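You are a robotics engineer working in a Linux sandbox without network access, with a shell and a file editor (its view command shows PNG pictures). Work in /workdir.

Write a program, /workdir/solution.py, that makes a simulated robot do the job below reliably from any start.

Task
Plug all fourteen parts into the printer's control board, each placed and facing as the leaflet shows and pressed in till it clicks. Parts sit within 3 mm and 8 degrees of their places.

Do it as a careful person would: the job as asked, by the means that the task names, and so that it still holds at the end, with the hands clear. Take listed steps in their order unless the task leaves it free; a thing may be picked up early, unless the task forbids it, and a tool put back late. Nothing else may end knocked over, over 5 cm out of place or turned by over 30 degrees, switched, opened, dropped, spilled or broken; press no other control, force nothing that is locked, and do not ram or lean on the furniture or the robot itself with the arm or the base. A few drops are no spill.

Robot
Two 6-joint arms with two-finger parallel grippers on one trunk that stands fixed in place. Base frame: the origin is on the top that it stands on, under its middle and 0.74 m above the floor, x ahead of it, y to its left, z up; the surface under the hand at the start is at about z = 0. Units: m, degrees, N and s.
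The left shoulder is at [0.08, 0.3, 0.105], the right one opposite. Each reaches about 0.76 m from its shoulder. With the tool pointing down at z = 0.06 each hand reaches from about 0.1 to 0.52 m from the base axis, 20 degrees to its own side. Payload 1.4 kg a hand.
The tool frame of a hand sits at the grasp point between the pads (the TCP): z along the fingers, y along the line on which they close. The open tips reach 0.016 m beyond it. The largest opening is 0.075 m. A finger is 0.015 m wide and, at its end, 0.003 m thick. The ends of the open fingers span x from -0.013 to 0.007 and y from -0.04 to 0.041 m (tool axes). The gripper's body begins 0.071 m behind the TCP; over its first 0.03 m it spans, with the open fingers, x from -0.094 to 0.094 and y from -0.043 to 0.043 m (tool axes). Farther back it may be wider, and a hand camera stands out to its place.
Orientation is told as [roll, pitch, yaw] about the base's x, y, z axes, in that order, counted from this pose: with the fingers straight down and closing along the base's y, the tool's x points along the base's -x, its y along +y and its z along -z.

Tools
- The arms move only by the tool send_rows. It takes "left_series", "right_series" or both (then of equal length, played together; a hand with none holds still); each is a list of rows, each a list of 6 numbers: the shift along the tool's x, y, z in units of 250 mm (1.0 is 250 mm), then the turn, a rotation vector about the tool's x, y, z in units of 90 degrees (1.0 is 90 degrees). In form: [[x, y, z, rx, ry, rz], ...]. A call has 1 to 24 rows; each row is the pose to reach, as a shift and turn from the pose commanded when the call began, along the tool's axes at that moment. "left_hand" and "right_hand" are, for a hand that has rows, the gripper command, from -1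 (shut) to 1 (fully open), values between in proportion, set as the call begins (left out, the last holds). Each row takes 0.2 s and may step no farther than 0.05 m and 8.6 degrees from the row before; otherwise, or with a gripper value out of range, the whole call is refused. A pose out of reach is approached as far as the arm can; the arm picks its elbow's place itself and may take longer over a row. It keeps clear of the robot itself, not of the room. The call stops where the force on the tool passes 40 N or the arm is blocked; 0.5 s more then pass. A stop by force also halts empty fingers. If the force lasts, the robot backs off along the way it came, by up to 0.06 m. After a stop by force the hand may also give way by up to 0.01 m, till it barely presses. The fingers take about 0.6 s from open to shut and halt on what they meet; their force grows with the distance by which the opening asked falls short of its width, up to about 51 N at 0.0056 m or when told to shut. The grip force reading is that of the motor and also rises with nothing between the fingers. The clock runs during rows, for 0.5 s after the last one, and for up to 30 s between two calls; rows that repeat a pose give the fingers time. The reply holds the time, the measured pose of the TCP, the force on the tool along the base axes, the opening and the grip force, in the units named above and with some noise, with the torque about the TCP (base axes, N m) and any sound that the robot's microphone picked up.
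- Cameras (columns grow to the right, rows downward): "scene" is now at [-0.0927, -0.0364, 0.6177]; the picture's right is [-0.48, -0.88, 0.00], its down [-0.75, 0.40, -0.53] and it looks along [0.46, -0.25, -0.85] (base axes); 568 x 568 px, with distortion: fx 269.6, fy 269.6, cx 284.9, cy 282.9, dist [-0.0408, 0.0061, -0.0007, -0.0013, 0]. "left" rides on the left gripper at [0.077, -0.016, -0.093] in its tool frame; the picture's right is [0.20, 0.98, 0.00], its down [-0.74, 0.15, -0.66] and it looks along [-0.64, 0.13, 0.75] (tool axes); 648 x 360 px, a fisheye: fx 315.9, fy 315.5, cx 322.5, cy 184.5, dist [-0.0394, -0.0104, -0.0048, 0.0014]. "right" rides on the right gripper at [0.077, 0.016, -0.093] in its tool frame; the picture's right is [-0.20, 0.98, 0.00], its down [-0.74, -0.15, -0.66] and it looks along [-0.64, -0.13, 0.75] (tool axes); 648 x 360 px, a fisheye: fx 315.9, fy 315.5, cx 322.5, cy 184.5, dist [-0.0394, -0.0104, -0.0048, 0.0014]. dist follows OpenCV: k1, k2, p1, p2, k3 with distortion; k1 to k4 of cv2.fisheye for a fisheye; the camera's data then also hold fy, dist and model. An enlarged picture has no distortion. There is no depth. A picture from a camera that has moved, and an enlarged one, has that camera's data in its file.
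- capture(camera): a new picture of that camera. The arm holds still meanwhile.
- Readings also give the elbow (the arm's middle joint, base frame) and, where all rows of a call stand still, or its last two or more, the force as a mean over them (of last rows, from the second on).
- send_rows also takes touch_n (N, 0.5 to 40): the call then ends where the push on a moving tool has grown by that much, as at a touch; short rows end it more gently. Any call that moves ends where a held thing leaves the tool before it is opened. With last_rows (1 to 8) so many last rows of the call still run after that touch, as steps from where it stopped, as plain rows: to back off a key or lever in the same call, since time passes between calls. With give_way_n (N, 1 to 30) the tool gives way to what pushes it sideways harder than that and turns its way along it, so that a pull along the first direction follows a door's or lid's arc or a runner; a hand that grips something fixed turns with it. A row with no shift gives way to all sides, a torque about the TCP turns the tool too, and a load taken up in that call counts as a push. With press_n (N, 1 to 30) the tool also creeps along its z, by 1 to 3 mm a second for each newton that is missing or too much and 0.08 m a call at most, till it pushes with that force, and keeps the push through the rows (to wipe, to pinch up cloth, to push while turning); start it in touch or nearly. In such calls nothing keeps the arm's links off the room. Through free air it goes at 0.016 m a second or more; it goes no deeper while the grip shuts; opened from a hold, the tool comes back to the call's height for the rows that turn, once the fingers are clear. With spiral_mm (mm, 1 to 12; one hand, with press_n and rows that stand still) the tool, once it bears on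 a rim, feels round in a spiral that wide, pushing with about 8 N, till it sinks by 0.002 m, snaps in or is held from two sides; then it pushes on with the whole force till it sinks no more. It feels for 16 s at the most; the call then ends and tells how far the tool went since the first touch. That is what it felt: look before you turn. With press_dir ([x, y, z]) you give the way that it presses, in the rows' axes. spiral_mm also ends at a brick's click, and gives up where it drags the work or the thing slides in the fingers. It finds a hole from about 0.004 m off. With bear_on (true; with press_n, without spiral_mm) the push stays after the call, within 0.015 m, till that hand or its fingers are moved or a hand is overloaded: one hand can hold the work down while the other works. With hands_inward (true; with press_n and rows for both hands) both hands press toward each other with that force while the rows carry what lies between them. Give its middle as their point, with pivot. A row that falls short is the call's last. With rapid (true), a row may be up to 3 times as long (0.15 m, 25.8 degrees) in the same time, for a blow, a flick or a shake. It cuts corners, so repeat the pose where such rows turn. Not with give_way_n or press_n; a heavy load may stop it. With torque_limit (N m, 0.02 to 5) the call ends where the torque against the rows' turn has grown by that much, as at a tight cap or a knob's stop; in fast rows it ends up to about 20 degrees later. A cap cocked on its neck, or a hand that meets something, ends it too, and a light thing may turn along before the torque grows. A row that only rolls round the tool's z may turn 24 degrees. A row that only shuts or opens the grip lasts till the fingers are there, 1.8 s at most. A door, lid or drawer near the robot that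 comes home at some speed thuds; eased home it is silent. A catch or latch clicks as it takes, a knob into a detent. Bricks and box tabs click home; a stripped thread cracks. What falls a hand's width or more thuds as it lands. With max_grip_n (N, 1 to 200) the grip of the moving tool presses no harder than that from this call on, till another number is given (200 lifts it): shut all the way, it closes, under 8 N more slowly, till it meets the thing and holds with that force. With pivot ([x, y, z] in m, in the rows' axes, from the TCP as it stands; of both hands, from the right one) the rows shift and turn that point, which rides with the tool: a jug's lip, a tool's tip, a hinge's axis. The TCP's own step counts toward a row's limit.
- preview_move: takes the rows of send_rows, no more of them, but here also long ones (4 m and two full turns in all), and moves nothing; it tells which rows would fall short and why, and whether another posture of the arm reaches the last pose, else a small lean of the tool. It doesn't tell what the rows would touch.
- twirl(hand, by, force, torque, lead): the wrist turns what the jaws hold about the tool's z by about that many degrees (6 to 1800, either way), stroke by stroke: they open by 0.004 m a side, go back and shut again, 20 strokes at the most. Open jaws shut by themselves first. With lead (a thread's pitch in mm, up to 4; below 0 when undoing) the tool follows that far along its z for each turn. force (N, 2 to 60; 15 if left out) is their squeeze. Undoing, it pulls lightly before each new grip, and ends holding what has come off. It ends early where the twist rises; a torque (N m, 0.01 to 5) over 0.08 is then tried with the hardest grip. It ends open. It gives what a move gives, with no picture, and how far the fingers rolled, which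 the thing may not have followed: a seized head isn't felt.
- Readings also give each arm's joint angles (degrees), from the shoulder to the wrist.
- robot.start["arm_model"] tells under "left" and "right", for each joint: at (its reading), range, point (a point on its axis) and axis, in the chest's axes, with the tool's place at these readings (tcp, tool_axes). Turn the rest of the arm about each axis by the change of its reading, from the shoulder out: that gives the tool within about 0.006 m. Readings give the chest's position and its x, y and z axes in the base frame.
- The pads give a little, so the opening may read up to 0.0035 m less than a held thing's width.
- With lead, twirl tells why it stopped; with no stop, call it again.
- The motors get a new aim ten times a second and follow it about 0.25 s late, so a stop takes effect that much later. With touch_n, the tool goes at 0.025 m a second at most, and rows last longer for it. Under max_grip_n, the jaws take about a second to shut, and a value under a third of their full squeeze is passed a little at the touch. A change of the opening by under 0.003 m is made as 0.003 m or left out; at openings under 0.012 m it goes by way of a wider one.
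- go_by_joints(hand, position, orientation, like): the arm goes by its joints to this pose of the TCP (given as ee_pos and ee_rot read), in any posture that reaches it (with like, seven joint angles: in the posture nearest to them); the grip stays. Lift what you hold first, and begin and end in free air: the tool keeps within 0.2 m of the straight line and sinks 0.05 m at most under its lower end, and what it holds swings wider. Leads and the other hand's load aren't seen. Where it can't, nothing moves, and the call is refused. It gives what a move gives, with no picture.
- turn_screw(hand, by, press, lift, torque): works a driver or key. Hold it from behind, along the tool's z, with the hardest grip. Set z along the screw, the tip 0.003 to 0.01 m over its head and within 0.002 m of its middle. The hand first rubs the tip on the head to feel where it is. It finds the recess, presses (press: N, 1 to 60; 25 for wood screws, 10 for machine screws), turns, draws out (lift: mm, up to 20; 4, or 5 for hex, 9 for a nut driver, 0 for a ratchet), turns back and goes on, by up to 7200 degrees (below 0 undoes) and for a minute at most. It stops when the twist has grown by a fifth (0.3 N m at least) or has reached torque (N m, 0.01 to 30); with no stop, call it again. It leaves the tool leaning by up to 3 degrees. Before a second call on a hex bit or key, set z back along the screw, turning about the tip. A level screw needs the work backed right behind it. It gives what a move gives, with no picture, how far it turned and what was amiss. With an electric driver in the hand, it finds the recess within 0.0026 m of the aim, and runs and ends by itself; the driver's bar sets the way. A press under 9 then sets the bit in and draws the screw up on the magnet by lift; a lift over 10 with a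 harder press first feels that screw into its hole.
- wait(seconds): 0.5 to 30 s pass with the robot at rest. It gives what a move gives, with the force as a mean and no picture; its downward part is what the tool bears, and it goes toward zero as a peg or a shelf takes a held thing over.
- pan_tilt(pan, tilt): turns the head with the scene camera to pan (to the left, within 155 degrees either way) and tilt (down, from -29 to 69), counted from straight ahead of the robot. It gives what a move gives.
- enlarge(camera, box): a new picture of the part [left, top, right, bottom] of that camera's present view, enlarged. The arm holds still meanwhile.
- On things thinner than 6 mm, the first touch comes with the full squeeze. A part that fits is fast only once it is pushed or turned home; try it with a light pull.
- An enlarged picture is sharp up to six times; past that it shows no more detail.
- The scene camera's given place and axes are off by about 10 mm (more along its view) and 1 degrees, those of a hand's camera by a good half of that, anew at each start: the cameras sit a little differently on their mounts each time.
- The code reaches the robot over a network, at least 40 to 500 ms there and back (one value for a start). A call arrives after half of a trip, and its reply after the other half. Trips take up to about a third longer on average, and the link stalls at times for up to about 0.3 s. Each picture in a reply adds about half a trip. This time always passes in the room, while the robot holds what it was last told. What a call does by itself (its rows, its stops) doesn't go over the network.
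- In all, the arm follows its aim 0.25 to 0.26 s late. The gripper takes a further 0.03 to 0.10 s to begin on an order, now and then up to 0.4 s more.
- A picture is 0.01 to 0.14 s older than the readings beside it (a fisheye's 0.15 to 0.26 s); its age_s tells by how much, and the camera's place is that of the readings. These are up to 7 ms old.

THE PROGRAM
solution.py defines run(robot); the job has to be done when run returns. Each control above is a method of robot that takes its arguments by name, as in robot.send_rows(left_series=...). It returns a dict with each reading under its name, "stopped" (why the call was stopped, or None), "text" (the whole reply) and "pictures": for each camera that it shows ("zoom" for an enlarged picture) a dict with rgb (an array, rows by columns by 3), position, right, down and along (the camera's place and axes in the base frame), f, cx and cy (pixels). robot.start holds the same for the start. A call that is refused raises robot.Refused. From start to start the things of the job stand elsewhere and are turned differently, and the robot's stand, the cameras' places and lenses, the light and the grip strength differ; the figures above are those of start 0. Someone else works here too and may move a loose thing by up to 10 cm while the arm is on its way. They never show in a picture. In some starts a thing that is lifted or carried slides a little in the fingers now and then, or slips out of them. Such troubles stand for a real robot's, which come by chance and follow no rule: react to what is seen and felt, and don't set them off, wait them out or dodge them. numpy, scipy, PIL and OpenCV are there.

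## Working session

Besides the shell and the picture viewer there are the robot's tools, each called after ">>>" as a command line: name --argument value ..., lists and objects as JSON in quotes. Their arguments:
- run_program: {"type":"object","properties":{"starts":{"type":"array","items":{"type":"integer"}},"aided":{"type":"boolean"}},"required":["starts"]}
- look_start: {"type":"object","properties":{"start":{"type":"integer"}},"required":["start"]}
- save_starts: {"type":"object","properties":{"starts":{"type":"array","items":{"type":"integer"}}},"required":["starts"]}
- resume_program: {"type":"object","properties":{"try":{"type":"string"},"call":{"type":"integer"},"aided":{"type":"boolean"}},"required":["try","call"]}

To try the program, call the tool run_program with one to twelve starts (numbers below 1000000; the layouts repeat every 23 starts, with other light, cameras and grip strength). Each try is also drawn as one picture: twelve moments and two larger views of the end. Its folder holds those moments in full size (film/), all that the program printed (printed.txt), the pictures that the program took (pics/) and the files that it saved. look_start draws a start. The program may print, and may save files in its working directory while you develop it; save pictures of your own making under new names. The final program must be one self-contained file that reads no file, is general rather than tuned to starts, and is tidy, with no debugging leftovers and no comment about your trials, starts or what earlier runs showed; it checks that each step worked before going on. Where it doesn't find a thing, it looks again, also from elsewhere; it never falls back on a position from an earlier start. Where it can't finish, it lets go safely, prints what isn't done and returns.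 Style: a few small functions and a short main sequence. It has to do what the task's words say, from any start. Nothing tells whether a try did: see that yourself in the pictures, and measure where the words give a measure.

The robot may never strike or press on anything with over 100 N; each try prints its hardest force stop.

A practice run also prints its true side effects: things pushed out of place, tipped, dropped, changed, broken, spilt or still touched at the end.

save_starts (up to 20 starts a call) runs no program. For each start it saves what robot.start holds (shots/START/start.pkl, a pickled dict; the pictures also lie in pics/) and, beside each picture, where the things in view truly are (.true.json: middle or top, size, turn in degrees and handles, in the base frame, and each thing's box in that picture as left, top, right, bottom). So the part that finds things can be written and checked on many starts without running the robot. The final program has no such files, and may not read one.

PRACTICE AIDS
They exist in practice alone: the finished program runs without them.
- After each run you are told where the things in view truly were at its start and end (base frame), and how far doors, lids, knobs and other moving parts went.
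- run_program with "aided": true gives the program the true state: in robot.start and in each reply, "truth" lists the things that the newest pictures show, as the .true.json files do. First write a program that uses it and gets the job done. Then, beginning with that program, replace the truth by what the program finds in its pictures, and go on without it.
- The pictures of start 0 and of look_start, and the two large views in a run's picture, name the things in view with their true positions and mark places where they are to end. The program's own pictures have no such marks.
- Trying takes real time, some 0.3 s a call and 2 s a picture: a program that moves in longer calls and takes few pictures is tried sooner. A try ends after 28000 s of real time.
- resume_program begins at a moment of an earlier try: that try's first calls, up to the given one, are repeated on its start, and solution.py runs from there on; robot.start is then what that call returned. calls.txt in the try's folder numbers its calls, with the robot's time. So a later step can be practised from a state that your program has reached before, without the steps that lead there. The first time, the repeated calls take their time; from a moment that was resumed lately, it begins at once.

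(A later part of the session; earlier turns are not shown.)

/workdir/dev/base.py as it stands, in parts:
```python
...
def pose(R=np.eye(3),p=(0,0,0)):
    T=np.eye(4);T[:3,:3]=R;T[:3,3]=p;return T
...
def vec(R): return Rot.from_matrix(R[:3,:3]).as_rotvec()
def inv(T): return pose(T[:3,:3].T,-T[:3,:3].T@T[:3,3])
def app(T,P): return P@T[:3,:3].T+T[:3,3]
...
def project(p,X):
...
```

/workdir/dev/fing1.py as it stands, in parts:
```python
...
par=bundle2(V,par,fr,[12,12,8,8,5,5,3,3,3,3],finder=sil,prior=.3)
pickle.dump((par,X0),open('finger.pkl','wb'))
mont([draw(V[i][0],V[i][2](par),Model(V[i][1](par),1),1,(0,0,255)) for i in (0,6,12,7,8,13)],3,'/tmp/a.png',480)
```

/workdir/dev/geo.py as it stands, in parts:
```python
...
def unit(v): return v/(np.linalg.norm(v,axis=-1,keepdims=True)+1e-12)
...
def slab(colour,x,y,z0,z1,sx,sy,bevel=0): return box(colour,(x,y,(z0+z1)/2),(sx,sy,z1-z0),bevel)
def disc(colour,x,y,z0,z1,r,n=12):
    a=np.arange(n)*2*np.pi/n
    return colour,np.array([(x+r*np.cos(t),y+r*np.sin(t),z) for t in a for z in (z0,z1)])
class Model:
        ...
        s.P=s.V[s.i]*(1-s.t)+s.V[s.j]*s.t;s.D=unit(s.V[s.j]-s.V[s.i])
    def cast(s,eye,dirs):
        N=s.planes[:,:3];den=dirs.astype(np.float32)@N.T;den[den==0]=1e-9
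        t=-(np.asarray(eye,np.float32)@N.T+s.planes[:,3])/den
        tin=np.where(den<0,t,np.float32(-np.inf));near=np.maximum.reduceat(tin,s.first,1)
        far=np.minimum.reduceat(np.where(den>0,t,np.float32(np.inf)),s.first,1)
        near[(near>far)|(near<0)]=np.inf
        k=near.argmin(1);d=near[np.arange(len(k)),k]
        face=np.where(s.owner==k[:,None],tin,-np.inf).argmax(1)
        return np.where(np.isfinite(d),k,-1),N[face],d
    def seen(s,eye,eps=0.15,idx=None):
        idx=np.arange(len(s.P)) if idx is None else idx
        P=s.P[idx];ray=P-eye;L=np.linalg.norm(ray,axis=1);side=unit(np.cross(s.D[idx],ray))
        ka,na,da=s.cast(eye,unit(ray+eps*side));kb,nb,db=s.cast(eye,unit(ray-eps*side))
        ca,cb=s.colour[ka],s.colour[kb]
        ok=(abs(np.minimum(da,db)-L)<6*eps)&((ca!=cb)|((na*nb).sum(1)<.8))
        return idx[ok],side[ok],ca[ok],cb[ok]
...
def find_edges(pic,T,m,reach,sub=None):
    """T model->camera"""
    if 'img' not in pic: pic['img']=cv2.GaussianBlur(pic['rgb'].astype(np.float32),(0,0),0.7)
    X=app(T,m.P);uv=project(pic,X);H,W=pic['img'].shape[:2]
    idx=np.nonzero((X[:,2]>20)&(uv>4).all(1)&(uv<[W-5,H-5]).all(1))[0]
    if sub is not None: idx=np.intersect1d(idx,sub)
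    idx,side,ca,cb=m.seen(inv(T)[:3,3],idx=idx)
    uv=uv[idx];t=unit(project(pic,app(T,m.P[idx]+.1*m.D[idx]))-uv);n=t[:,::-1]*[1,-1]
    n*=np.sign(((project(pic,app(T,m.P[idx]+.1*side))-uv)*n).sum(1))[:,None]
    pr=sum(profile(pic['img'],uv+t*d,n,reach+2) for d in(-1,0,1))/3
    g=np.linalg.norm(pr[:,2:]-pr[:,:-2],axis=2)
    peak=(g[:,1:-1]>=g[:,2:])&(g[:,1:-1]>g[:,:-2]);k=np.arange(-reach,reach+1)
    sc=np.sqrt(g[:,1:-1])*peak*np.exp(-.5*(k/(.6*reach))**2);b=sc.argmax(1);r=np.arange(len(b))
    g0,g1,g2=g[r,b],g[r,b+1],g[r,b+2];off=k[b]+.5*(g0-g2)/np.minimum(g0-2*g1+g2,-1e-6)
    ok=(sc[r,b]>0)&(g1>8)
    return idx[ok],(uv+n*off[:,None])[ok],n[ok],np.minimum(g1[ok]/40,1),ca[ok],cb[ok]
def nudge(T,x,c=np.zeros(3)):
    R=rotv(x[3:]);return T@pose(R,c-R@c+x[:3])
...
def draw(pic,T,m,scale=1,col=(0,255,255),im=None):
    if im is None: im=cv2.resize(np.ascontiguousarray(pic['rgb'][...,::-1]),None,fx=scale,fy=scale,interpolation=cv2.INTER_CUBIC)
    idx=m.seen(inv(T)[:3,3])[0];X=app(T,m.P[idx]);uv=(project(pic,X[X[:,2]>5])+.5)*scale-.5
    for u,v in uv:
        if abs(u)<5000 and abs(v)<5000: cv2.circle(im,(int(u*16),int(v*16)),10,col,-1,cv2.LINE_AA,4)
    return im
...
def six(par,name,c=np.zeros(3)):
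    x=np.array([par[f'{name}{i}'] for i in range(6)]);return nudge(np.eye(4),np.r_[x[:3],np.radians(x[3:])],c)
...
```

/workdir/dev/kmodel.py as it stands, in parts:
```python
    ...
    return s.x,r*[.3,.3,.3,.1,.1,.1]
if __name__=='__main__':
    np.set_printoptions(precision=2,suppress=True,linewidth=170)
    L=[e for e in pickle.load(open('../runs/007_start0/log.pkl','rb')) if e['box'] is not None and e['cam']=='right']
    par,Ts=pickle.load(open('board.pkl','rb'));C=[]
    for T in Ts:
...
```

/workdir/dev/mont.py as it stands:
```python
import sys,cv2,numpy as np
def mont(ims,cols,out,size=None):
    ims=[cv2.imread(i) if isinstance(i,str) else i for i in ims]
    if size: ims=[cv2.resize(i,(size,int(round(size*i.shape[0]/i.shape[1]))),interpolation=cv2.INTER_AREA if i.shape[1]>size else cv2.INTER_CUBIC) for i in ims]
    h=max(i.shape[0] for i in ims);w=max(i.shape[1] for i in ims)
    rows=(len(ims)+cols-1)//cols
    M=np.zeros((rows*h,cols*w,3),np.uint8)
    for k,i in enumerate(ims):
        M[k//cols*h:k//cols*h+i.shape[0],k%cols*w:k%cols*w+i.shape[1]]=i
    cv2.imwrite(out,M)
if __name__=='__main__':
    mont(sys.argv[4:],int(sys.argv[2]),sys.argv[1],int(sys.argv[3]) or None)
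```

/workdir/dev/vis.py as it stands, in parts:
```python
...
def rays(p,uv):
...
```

```bash
cd /workdir/dev; cat > v1.py <<'E'
from geo import *
from mont import mont
L=pickle.load(open('../runs/008_start0/log.pkl','rb'))
ims=[]
for t in ['holder','sdriver','sfuse','susb','sfan']:
    z=[e for e in L if e['tag']==t and e['box'] is not None]
    ims+=[e['rgb'][...,::-1].copy() for e in z[:5]]
mont(ims,5,'/tmp/a.png',330)
E
python v1.py
```

```text
(no output)
```

View /tmp/a.png

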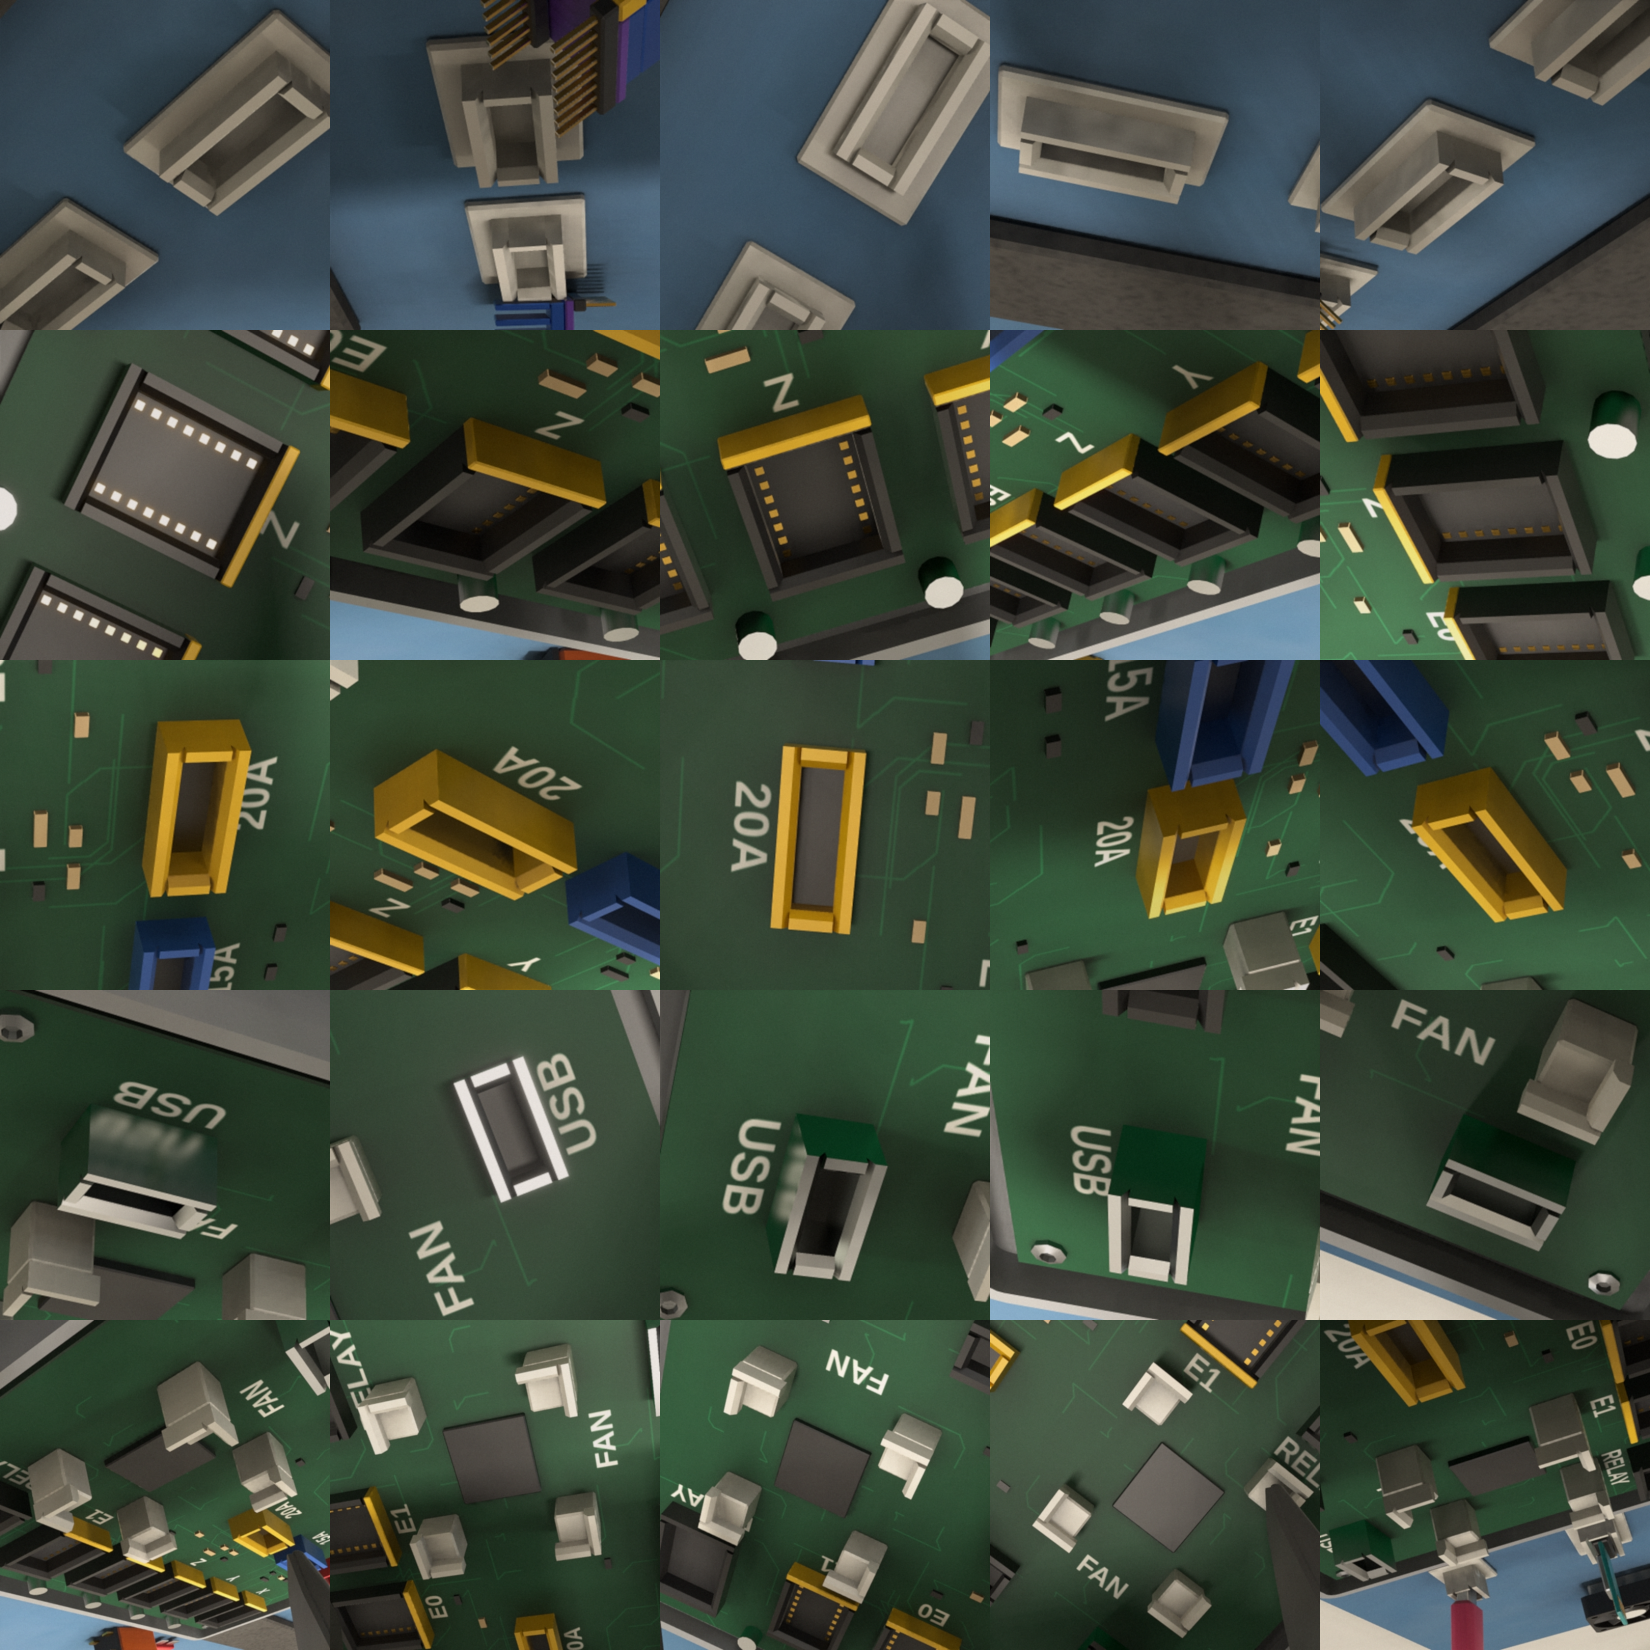

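```bash
cd /workdir/dev; cat > world0.py <<'E'
from geo import *
def wall(c,x,y,z0,z1,axis,side,inner,w,length,ch,cv):
    pr=[(inner,z0),(inner+w,z0),(inner+w,z1),(inner+ch,z1),(inner,z1-cv)]
    P=np.array([(side*a,b,z) for a,z in pr for b in(-length/2,length/2)])
    if axis: P=P[:,[1,0,2]]
    return c,P+[x,y,0]
def socket(c,x,y,z0,h,sx,sy,w,ch,cv,fl,front=None,floor='floor'):
    out=[]
    for s in(-1,1):
        out.append(wall(front if front and s<0 else c,x,y,z0,z0+h,0,s,sx/2-w,w,sy,ch,cv))
        out.append(wall(c,x,y,z0,z0+h,1,s,sy/2-w,w,sx-2*w,ch,cv))
    return out+[slab(floor,x,y,z0,z0+fl,sx-2*w,sy-2*w)]
def rounded(c,x,y,z0,z1,sx,sy,r):
    return c,np.array([(x+a*(sx/2-r+r*np.cos(k)),y+b*(sy/2-r+r*np.sin(k)),z) for a in(-1,1) for b in(-1,1) for k in np.radians([0,45,90]) for z in(z0,z1)])
def make(p):
    Z=p['Z'];k=(p['w'],p['lead'],p['leadv'],p['fl'])
    S=[slab('pcb',0,0,Z-1.6,Z,p['pw'],p['pl']),rounded('mat',p['mx'],p['my'],p['m0'],8,p['mw']-p['mi'],p['ml']-p['mi'],p['mr']),rounded('brown',p['mx'],p['my'],0,p['m0'],p['mw'],p['ml'],p['mr'])]
    for i in range(5): S+=socket('black',p['dx'],p['dy']-p['dp']*i,Z,p['dh'],p['dsx'],p['dsy'],*k,'yellow')+[disc('cap',p['cx'],p['cy']-30*i,Z,Z+p['ch'],p['cr'])]
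    S+=socket('black',p['rx'],p['ry'],Z,p['rh'],p['rsx'],p['rsy'],*k)
    for i,c in enumerate(['red','blue','yellow']): S+=socket(c,p['fx'],p['fy']-p['fp']*i,Z,p['fh'],p['fsx'],p['fsy'],*k)
    for i in range(2): S+=socket('green',p['tx'],p['ty']-p['tp']*i,Z,p['th'],p['tsx'],p['tsy'],*k)
    S+=socket('black',p['wx'],p['wy'],Z,p['wh'],p['wsx'],p['wsy'],*k)
    S+=socket('steel',p['ux'],p['uy'],Z,p['uh'],p['usx'],p['usy'],*k)
    S.append(slab('chip',p['nx'],p['ny'],Z,Z+p['chh'],p['chs'],p['chs']))
    for a,b in product((-1,1),repeat=2):
        S.append(slab('white',p['nx']+a*p['px'],p['ny']+b*p['px'],Z,Z+p['ph'],p['ps'],p['ps']))
        S.append(wall('white',p['nx'],p['ny']+b*p['lx'],Z+p['ph'],Z+p['lh'],0,a,p['li'],p['lw'],p['ll'],p['lead'],p['leadv']))
        S.append(wall('white',p['nx']+a*p['lx'],p['ny'],Z+p['ph'],Z+p['lh'],1,b,p['li'],p['lw'],p['ll'],p['lead'],p['leadv']))
    for s in(-1,1):
        S.append(slab('case',s*(p['kx']-p['kw']/2),0,8,Z+p['k1'],p['kw'],2*p['ky']-16))
        S.append(slab('case',0,s*(p['ky']-p['kw']/2),8,Z+p['k1'],2*p['kx']-16,p['kw']))
    S.append(slab('case',0,0,8,p['kf'],2*p['kx']-5,2*p['ky']-5))
    hold=[(p['hx'],p['hy']+p['hp']*i,'h') for i in range(3)]+[(p['ax'],p['ay'],'a'),(p['bx'],p['by'],'b')]
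    for x,y,n in hold:
        S+=socket('white',x,y,p['hz'],p[n+'h'],p[n+'sx'],p[n+'sy'],p['hw'],p['lead'],p['leadv'],.1,floor='white')[:4]+[slab('white',x,y,8,p['hz'],p[n+'sx']+p['hm'],p[n+'sy']+p['hm'])]
    S.append(slab('foam',p['ox'],p['oy'],8,p['oz'],p['osx'],p['osy']))
    return S
PAR=dict(Z=19.6,pw=136,pl=200,mx=40,my=0,mw=280,ml=660,mr=10,m0=6,mi=.5,w=2.4,lead=1.2,leadv=2,fl=.3,dx=41.7,dy=76,dp=30,dsx=25.9,dsy=21,dh=6,cx=63,cy=61,ch=5.2,cr=3.15,rx=41.8,ry=-81,rsx=28.7,rsy=21.9,rh=7,fx=-3,fy=78,fp=36,fsx=11.4,fsy=25,fh=7,
 tx=-47,ty=72,tp=46,tsx=20,tsy=28,th=7,wx=-47,wy=-22,wsx=11.8,wsy=29.8,wh=7,ux=-47,uy=-73,usx=10.4,usy=18,uh=10,nx=-3,ny=-56,chh=1.6,chs=19.3,px=17.8,ph=9.2,ps=9.8,lx=17.8,ll=9.8,li=20.5,lw=2.4,lh=16.5,kx=76,ky=108,kw=3.2,k1=2.7,kf=11,
 hx=10,hy=180,hp=55,hh=9,hsx=12,hsy=26,ax=10,ay=-170,ah=9,asx=13,asy=31,bx=-45,by=-170,bh=11,bsx=11,bsy=19,hz=10,hw=2.4,hm=10,ox=77,oy=215,oz=14,osx=30,osy=180)
E
cat > v2.py <<'E'
from world0 import *
from mont import mont
L=pickle.load(open('../runs/008_start0/log.pkl','rb'));C=pickle.load(open('c008.pkl','rb'))
m=Model(make(PAR),2);ims=[]
for t in ['holder','card','term','fan']:
    z=[(e,c) for e,c in zip(L,C) if e['tag']==t and e['box'] is None]
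    ims+=[draw(e,inv(c)@pose(p=[258,-350,0]),m,1.25) for e,c in z[1:3]]
mont(ims,2,'/tmp/a.png')
E
python v2.py
```

```text
(no output)
```

View /tmp/a.png

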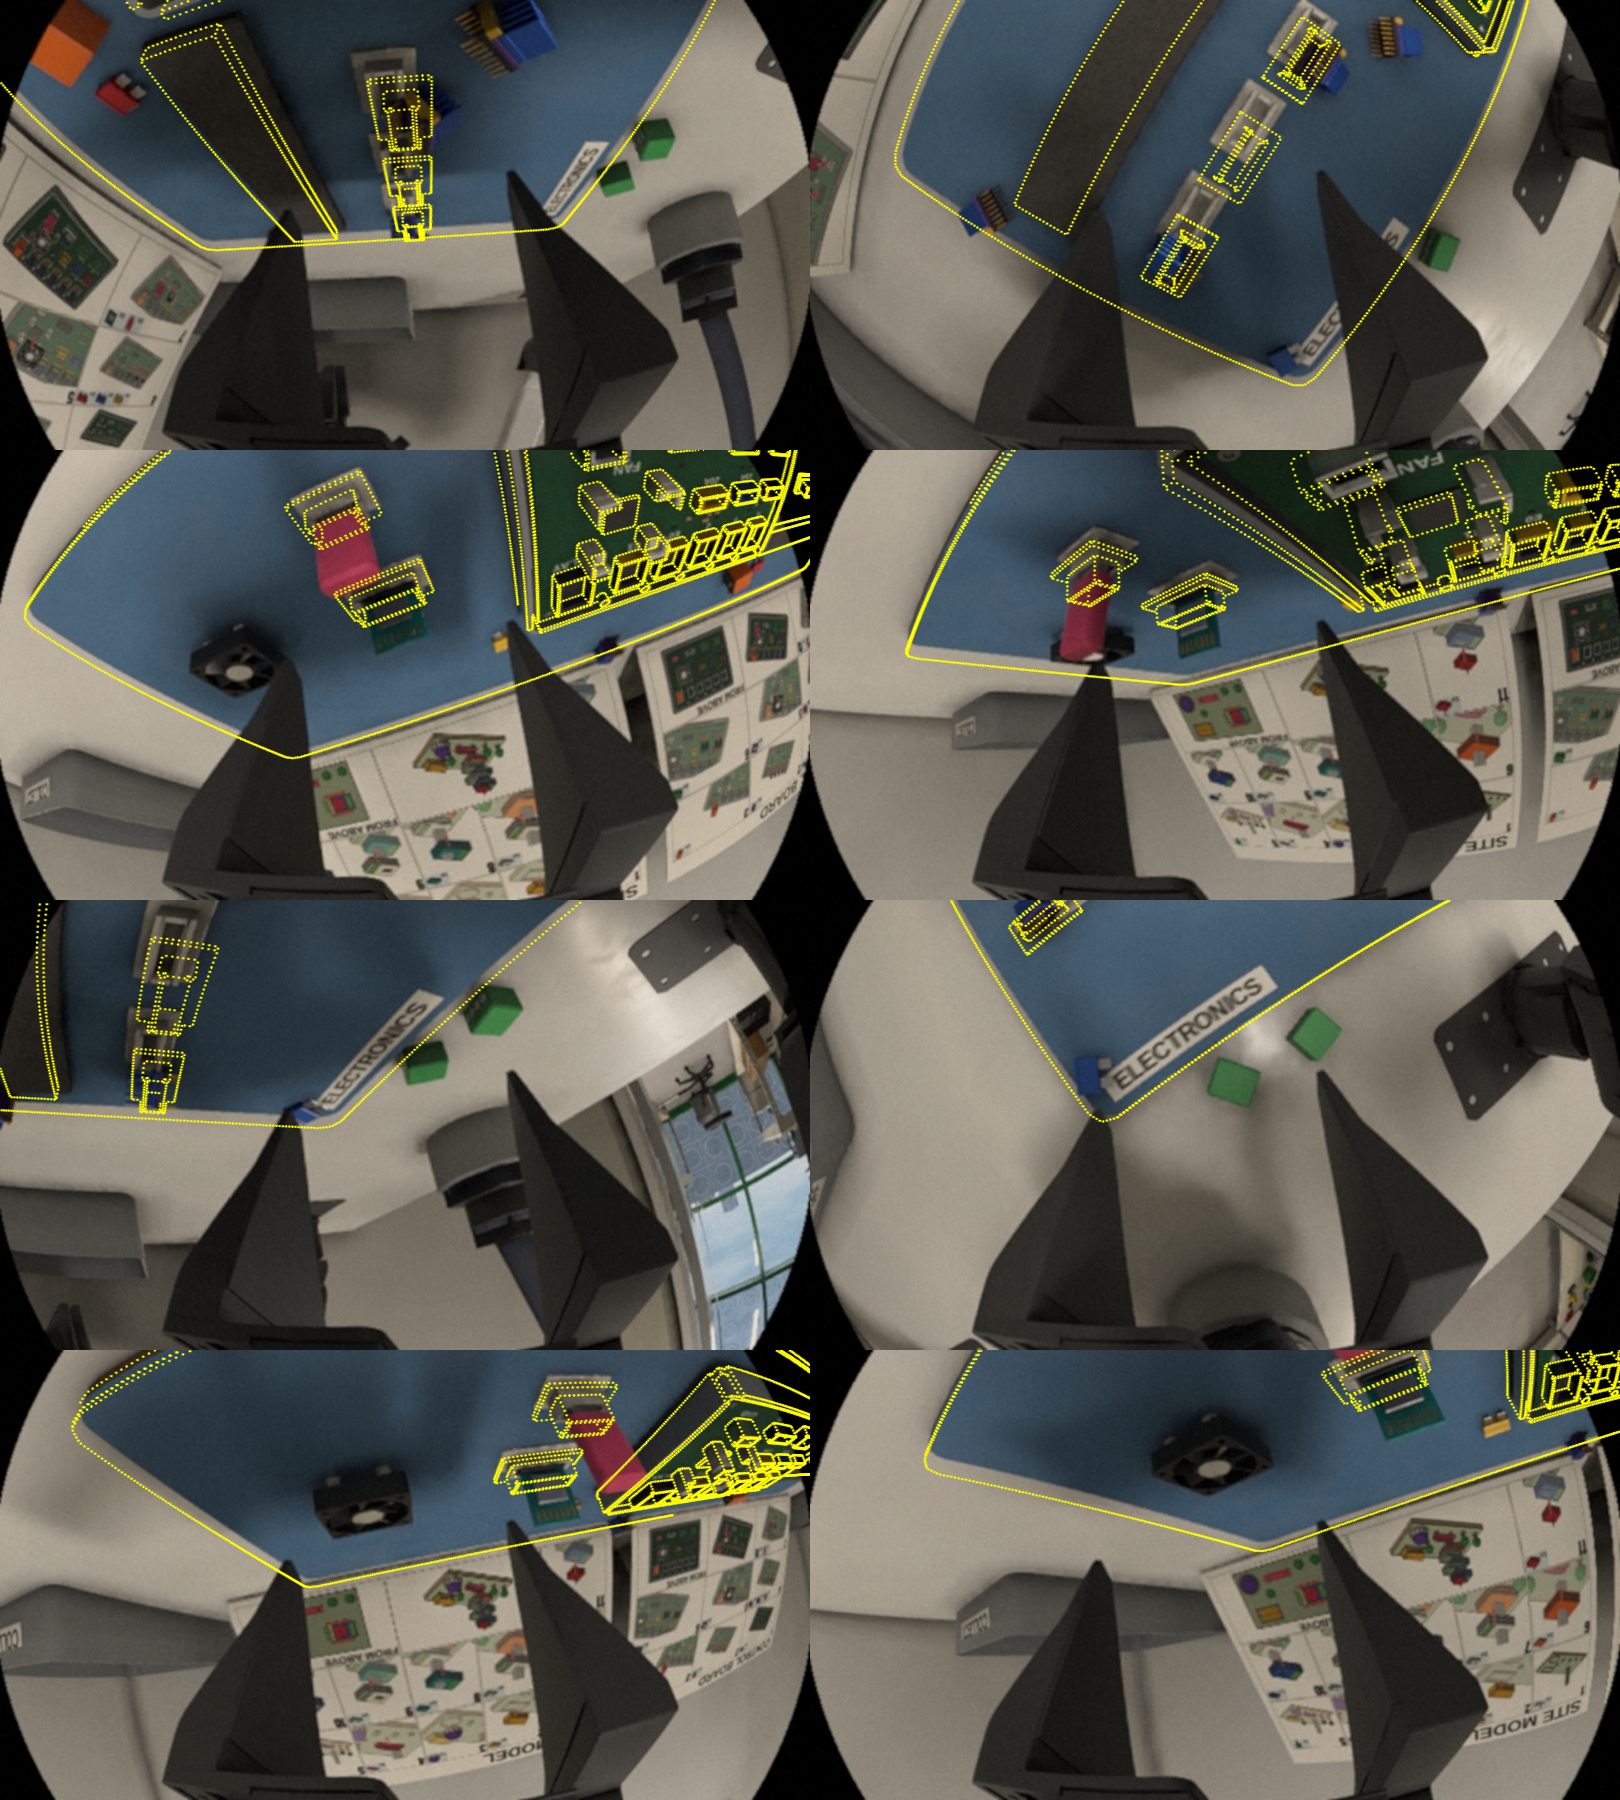

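```bash
cd /workdir/dev; cat > fitworld.py <<'E'
from world0 import *
from vis import rays
import kmodel,sys,os
from mont import mont
np.set_printoptions(precision=2,suppress=True,linewidth=170)
L7=[e for e in pickle.load(open('../runs/007_start0/log.pkl','rb')) if e['cam']=='right']
L8=[e for e in pickle.load(open('../runs/008_start0/log.pkl','rb')) if not isinstance(e['tag'],tuple)]
for e in L7: e['tag']='board'
L=L7+L8;G=[L[i:i+2] for i in range(0,len(L),2)]
assert all(g[0]['box'] is None and g[1]['box'] is not None for g in G)
fp,X0=pickle.load(open('finger.pkl','rb'));XF=six(fp,'m')@X0
def finger(p,s,o):
    lv=[(p['z0'],p['a0'],p['b0'],0,0,p['t0'],p['t0']),(p['z1'],p['a1'],p['b1'],p['ia1'],p['ib1'],p['t1'],p['u1']),(p['z2'],p['a2'],p['b2'],p['ia2'],p['ib2'],p['t2'],p['u2']),(p['z3'],p['a3'],p['b3'],p['ia3'],p['ib3'],p['t3'],p['u3']),(p['z4'],p['a4'],p['b4'],p['ia4'],p['ib4'],p['t4'],p['u4'])]
    R=[np.array([(a,s*(o/2+ia),z),(a,s*(o/2+t),z),(b,s*(o/2+u),z),(b,s*(o/2+ib),z)]) for z,a,b,ia,ib,t,u in lv]
    return [('finger',np.vstack(R[k:k+2])) for k in range(4)]
FM=Model(finger(fp,1,75)+finger(fp,-1,75),50)
def free_mask(e):
    H,W=e['rgb'].shape[:2];uv=np.stack(np.meshgrid(np.arange(0,W,4),np.arange(0,H,4)),-1).astype(float);d=rays(e,uv)
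    k=FM.cast(XF[:3,3],d.reshape(-1,3)@XF[:3,:3].T)[0].reshape(uv.shape[:2])>=0
    k|=(d[...,2]<.52)|(d[...,1]>.45)
    return cv2.resize(cv2.dilate(k.astype(np.uint8),np.ones((5,5))),(W,H),interpolation=cv2.INTER_NEAREST)
for e in L: e['m']=free_mask(e)
B=pose(p=[258,-350,0])
def edges(e,T,m,reach,key):
    if 'img' not in e: e['img']=None
    e['img']=cv2.GaussianBlur(e['rgb'].astype(np.float32),(0,0),0.7)
    r=find_edges(e,T,m,reach);del e['img']
    ok=e['m'][r[1][:,1].clip(0,len(e['m'])-1).astype(int),r[1][:,0].clip(0,647).astype(int)]==0
    if e['box'] is None: ok&=(r[4]!=r[5])&(r[4]!='floor')&(r[5]!='floor')
    return [a[ok] for a in r]
def step(par,free,Ts,Tk,reach,sig):
    m=Model(make(par),lambda c:5 if c in('mat','brown','foam','case','pcb') else 2);V0=m.V
    dV=np.array([(np.vstack([v for c,v in make({**par,k:par[k]+1e-3})])-V0)/1e-3 for k in free]).reshape(len(free),len(V0),3)
    dP=dV[:,m.i]*(1-m.t)+dV[:,m.j]*m.t
    n=len(free);A=np.zeros((n+6*len(G),)*2);b=np.zeros(len(A));rs=[];info=[]
    for v,(g,T,K) in enumerate(zip(G,Ts,Tk)):
        sel=np.r_[:n,n+6*v:n+6*v+6];I=inv(T);c=app(I,np.array([0,0,150.]));Av=np.zeros((n+6,n+6))
        for e in g:
            if e['box'] is not None and reach>6: continue
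            idx,uv,nn,w,ca,cb=edges(e,T,m,reach if e['box'] is None else min(3*reach,2*reach+1),v);P=m.P[idx]
            if len(idx)<5: continue
            f=lambda P:(project(e,app(T,P))*nn).sum(1)
            f0=f(P);r=(uv*nn).sum(1)-f0;Gr=np.stack([(f(P+x*1e-3)-f0)/1e-3 for x in np.eye(3)],1)
            J=np.hstack([(dP[:,idx]*Gr).sum(2).T,Gr,np.cross(P-c,Gr)]);s=1 if e['box'] is None else 2
            w=w/(1+(r/s/max(.4,reach/4))**2)/s**2;Av+=J.T@(J*w[:,None]);b[sel]+=J.T@(w*r);rs.append(r/s)
        A[np.ix_(sel,sel)]+=Av;info.append((c,Av[n:,n:]))
        D=I@K;W=np.array([1/sig**2]*3+[(200/sig)**2]*3)*max(1,reach/2);k=sel[n:];A[k,k]+=W;b[k]+=W*np.r_[app(D,c)-c,vec(D)]
    A[np.arange(n),np.arange(n)]+=1
    x=np.linalg.solve(A,b)*1.2;par=dict(par)
    for k,d in zip(free,x): par[k]+=d
    print(reach,np.median(abs(np.concatenate(rs))).round(3),flush=True)
    return par,[nudge(T,x[n+6*v:n+6*v+6],info[v][0]) for v,T in enumerate(Ts)],info
if __name__=='__main__':
    par=dict(PAR,hx=15,hy=160,hp=45,oy=205)
    C8=pickle.load(open('c008.pkl','rb'));L0=pickle.load(open('../runs/008_start0/log.pkl','rb'))
    C8=[c for c,e in zip(C8,L0) if not isinstance(e['tag'],tuple)][::2];del L0
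    bp,T7=pickle.load(open('board.pkl','rb'));C7=[]
    for T in T7:
        k=inv(T);k[:3,3]*=1.003;C7.append(pose(p=[258,-350,19.6])@k)
    Ts=[inv(c)@B for c in C7+C8];Tk=list(Ts)
    for reach in (14,14,10,10,8): par,Ts,info=step(par,[],Ts,Tk,reach,3)
    free=[k for k in par if k not in('mw','ml','mx','my')]
    for reach in (10,8,8,6,6,4,4,3,3,2,2): par,Ts,info=step(par,free,Ts,Tk,reach,3)
    print({k:round(float(v),2) for k,v in par.items()})
    pickle.dump((par,Ts,info),open('world.pkl','wb'))
E
time python fitworld.py
```

```text
14 2.362
14 1.796
10 1.288
10 1.22
8 1.08
10 1.164
8 0.9
8 0.852Traceback (most recent call last):
  File "/workdir/dev/fitworld.py", line 63, in <module>
    for reach in (10,8,8,6,6,4,4,3,3,2,2): par,Ts,info=step(par,free,Ts,Tk,reach,3)
                                                       ~~~~^^^^^^^^^^^^^^^^^^^^^^^^
  File "/workdir/dev/fitworld.py", line 40, in step
    idx,uv,nn,w,ca,cb=edges(e,T,m,reach if e['box'] is None else min(3*reach,2*reach+1),v);P=m.P[idx]
                      ~~~~~^^^^^^^^^^^^^^^^^^^^^^^^^^^^^^^^^^^^^^^^^^^^^^^^^^^^^^^^^^^^^^^
  File "/workdir/dev/fitworld.py", line 27, in edges
    r=find_edges(e,T,m,reach);del e['img']
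  File "/workdir/dev/geo.py", line 57, in find_edges
    pr=sum(profile(pic['img'],uv+t*d,n,reach+2) for d in(-1,0,1))/3
       ~~~^^^^^^^^^^^^^^^^^^^^^^^^^^^^^^^^^^^^^^^^^^^^^^^^^^^^^^^
  File "/workdir/dev/geo.py", line 57, in <genexpr>
    pr=sum(profile(pic['img'],uv+t*d,n,reach+2) for d in(-1,0,1))/3
           ~~~~~~~^^^^^^^^^^^^^^^^^^^^^^^^^^^^^
  File "/workdir/dev/geo.py", line 47, in profile
    return cv2.remap(img,xy[...,0],xy[...,1],cv2.INTER_LINEAR,borderMode=cv2.BORDER_REPLICATE)
           ~~~~~~~~~^^^^^^^^^^^^^^^^^^^^^^^^^^^^^^^^^^^^^^^^^^^^^^^^^^^^^^^^^^^^^^^^^^^^^^^^^^
cv2.error: OpenCV(4.12.0) /io/opencv/modules/imgproc/src/imgwarp.cpp:1703: error: (-215:Assertion failed) !_map1.empty() in function 'remap'


real	2m28.244s
user	4m36.697s
sys	0m16.063s
```

```bash
cd /workdir/dev; python - <<'E'
s=open('geo.py').read()
a=s.index("    def cast(s,eye,dirs):");b=s.index("    def seen(")
s=s[:a]+'''    def cast(s,eye,dirs):
        if not hasattr(s,'ball'):
            s.mid=np.array([(v.min(0)+v.max(0))/2 for c,v in s.solids]);s.ball=np.array([((v-m)**2).sum(1).max() for (c,v),m in zip(s.solids,s.mid)])
            cnt=np.bincount(s.owner);s.pad=s.planes[np.array(s.first)[:,None]+np.arange(cnt.max())%cnt[:,None]]
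        c=s.mid-eye;r,k=np.nonzero((c*c).sum(1)-(dirs@c.T)**2<s.ball)
        den=np.einsum('ijk,ik->ij',s.pad[k,:,:3],dirs[r].astype(np.float32));den[den==0]=1e-9
        t=-(s.pad[...,:3]@np.asarray(eye,np.float32)+s.pad[...,3])[k]/den
        tin=np.where(den<0,t,np.float32(-np.inf));face=tin.argmax(1);near=tin.max(1)
        hit=np.nonzero((near<=np.where(den>0,t,np.float32(np.inf)).min(1))&(near>0))[0];hit=hit[np.argsort(-near[hit])]
        K=np.full(len(dirs),-1);Nn=np.zeros((len(dirs),3));D=np.full(len(dirs),np.inf)
        K[r[hit]]=k[hit];Nn[r[hit]]=s.pad[k[hit],face[hit],:3];D[r[hit]]=near[hit]
        return K,Nn,D
'''+s[b:]
s=s.replace("    uv=uv[idx];t=unit(project(pic,app(T,m.P[idx]+.1*m.D[idx]))-uv)","    if not len(idx): return idx,np.zeros((0,2)),np.zeros((0,2)),np.zeros(0),ca,cb\n    uv=uv[idx];t=unit(project(pic,app(T,m.P[idx]+.1*m.D[idx]))-uv)")
open('geo.py','w').write(s)
E
export OMP_NUM_THREADS=1 OPENBLAS_NUM_THREADS=1; time python fitworld.py
```

```text
14 2.362
14 1.796
10 1.288
10 1.22
8 1.08
10 1.164
8 0.9
8 0.852
6 0.862
6 0.797
4 0.713
4 0.686
3 0.572
3 0.534
2 0.468
2 0.439
{'Z': 22.57, 'pw': 136.41, 'pl': 208.74, 'mx': 40.0, 'my': 0.0, 'mw': 280.0, 'ml': 660.0, 'mr': 10.34, 'm0': 6.01, 'mi': 0.93, 'w': 0.67, 'lead': 0.51, 'leadv': 0.77, 'fl': -0.36, 'dx': 41.9, 'dy': 75.87, 'dp': 29.99, 'dsx': 22.75, 'dsy': 17.66, 'dh': 6.04, 'cx': 63.18, 'cy': 60.87, 'ch': 5.42, 'cr': 3.06, 'rx': 41.05, 'ry': -80.56, 'rsx': 27.99, 'rsy': 20.41, 'rh': 6.49, 'fx': -2.6, 'fy': 77.98, 'fp': 36.07, 'fsx': 10.1, 'fsy': 24.83, 'fh': 7.63, 'tx': -46.29, 'ty': 72.09, 'tp': 45.88, 'tsx': 18.55, 'tsy': 27.38, 'th': 6.4, 'wx': -47.62, 'wy': -21.9, 'wsx': 10.49, 'wsy': 28.42, 'wh': 5.07, 'ux': -47.05, 'uy': -72.15, 'usx': 10.39, 'usy': 17.48, 'uh': 10.34, 'nx': -3.11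, 'ny': -56.23, 'chh': 1.68, 'chs': 19.4, 'px': 17.91, 'ph': 9.5, 'ps': 9.79, 'lx': 17.32, 'll': 10.7, 'li': 20.87, 'lw': 2.16, 'lh': 14.01, 'kx': 73.2, 'ky': 105.18, 'kw': 0.02, 'k1': 2.46, 'kf': 23.48, 'hx': 14.82, 'hy': 165.08, 'hp': 43.25, 'hh': 9.95, 'hsx': 8.79, 'hsy': 23.4, 'ax': 9.97, 'ay': -170.57, 'ah': 8.77, 'asx': 9.71, 'asy': 27.49, 'bx': -45.28, 'by': -170.69, 'bh': 9.65, 'bsx': 8.07, 'bsy': 15.64, 'hz': 8.92, 'hw': 0.73, 'hm': 12.52, 'ox': 75.25, 'oy': 211.73, 'oz': 12.19, 'osx': 40.36, 'osy': 199.7}
real	2m12.885s
user	2m11.868s
sys	0m1.104s
```

```bash
cd /workdir/dev; python - <<'E'
s=open('fitworld.py').read()
a=s.index("if __name__")
s=s[:a]+'''if __name__=='__main__':
    p0,Ts,info=pickle.load(open('world.pkl','rb'))
    par=dict(PAR,hx=15,hy=165,hp=44,ox=75,oy=211,osx=40,osy=200,oz=12.2,Z=21,uy=-72.5,ay=-170,by=-170)
    Tk=list(Ts)
    free=['Z','hx','hy','hp','ox','oy','osx','osy','oz','uy','ux','ry','rx','dx','k1']
    for reach in (6,6,4,4,3,3,2,2): par,Ts,info=step(par,free,Ts,Tk,reach,5)
    print({k:round(float(par[k]),2) for k in free})
    pickle.dump((par,Ts,info),open('world1.pkl','wb'))
    m=Model(make(par),1);ims=[]
    for t in ['holder','card','sdriver','susb','sfan']:
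        z=[(g,T) for g,T in zip(G,Ts) if g[0]['tag']==t]
        ims+=[draw(g[1],T,m,1) for g,T in z[:4]]
    mont(ims,4,'/tmp/a.png',400)
'''
open('fitworld.py','w').write(s)
E
export OMP_NUM_THREADS=1 OPENBLAS_NUM_THREADS=1; time python fitworld.py
```

```text
6 0.984
6 0.866
4 0.7
4 0.666
3 0.594
3 0.574
2 0.508
2 0.492
{'Z': 22.78, 'hx': 14.69, 'hy': 166.94, 'hp': 43.28, 'ox': 75.26, 'oy': 211.48, 'osx': 39.91, 'osy': 200.88, 'oz': 12.66, 'uy': -72.02, 'ux': -47.02, 'ry': -80.96, 'rx': 41.64, 'dx': 41.73, 'k1': 2.21}
real	1m19.747s
user	1m18.862s
sys	0m0.890s
```

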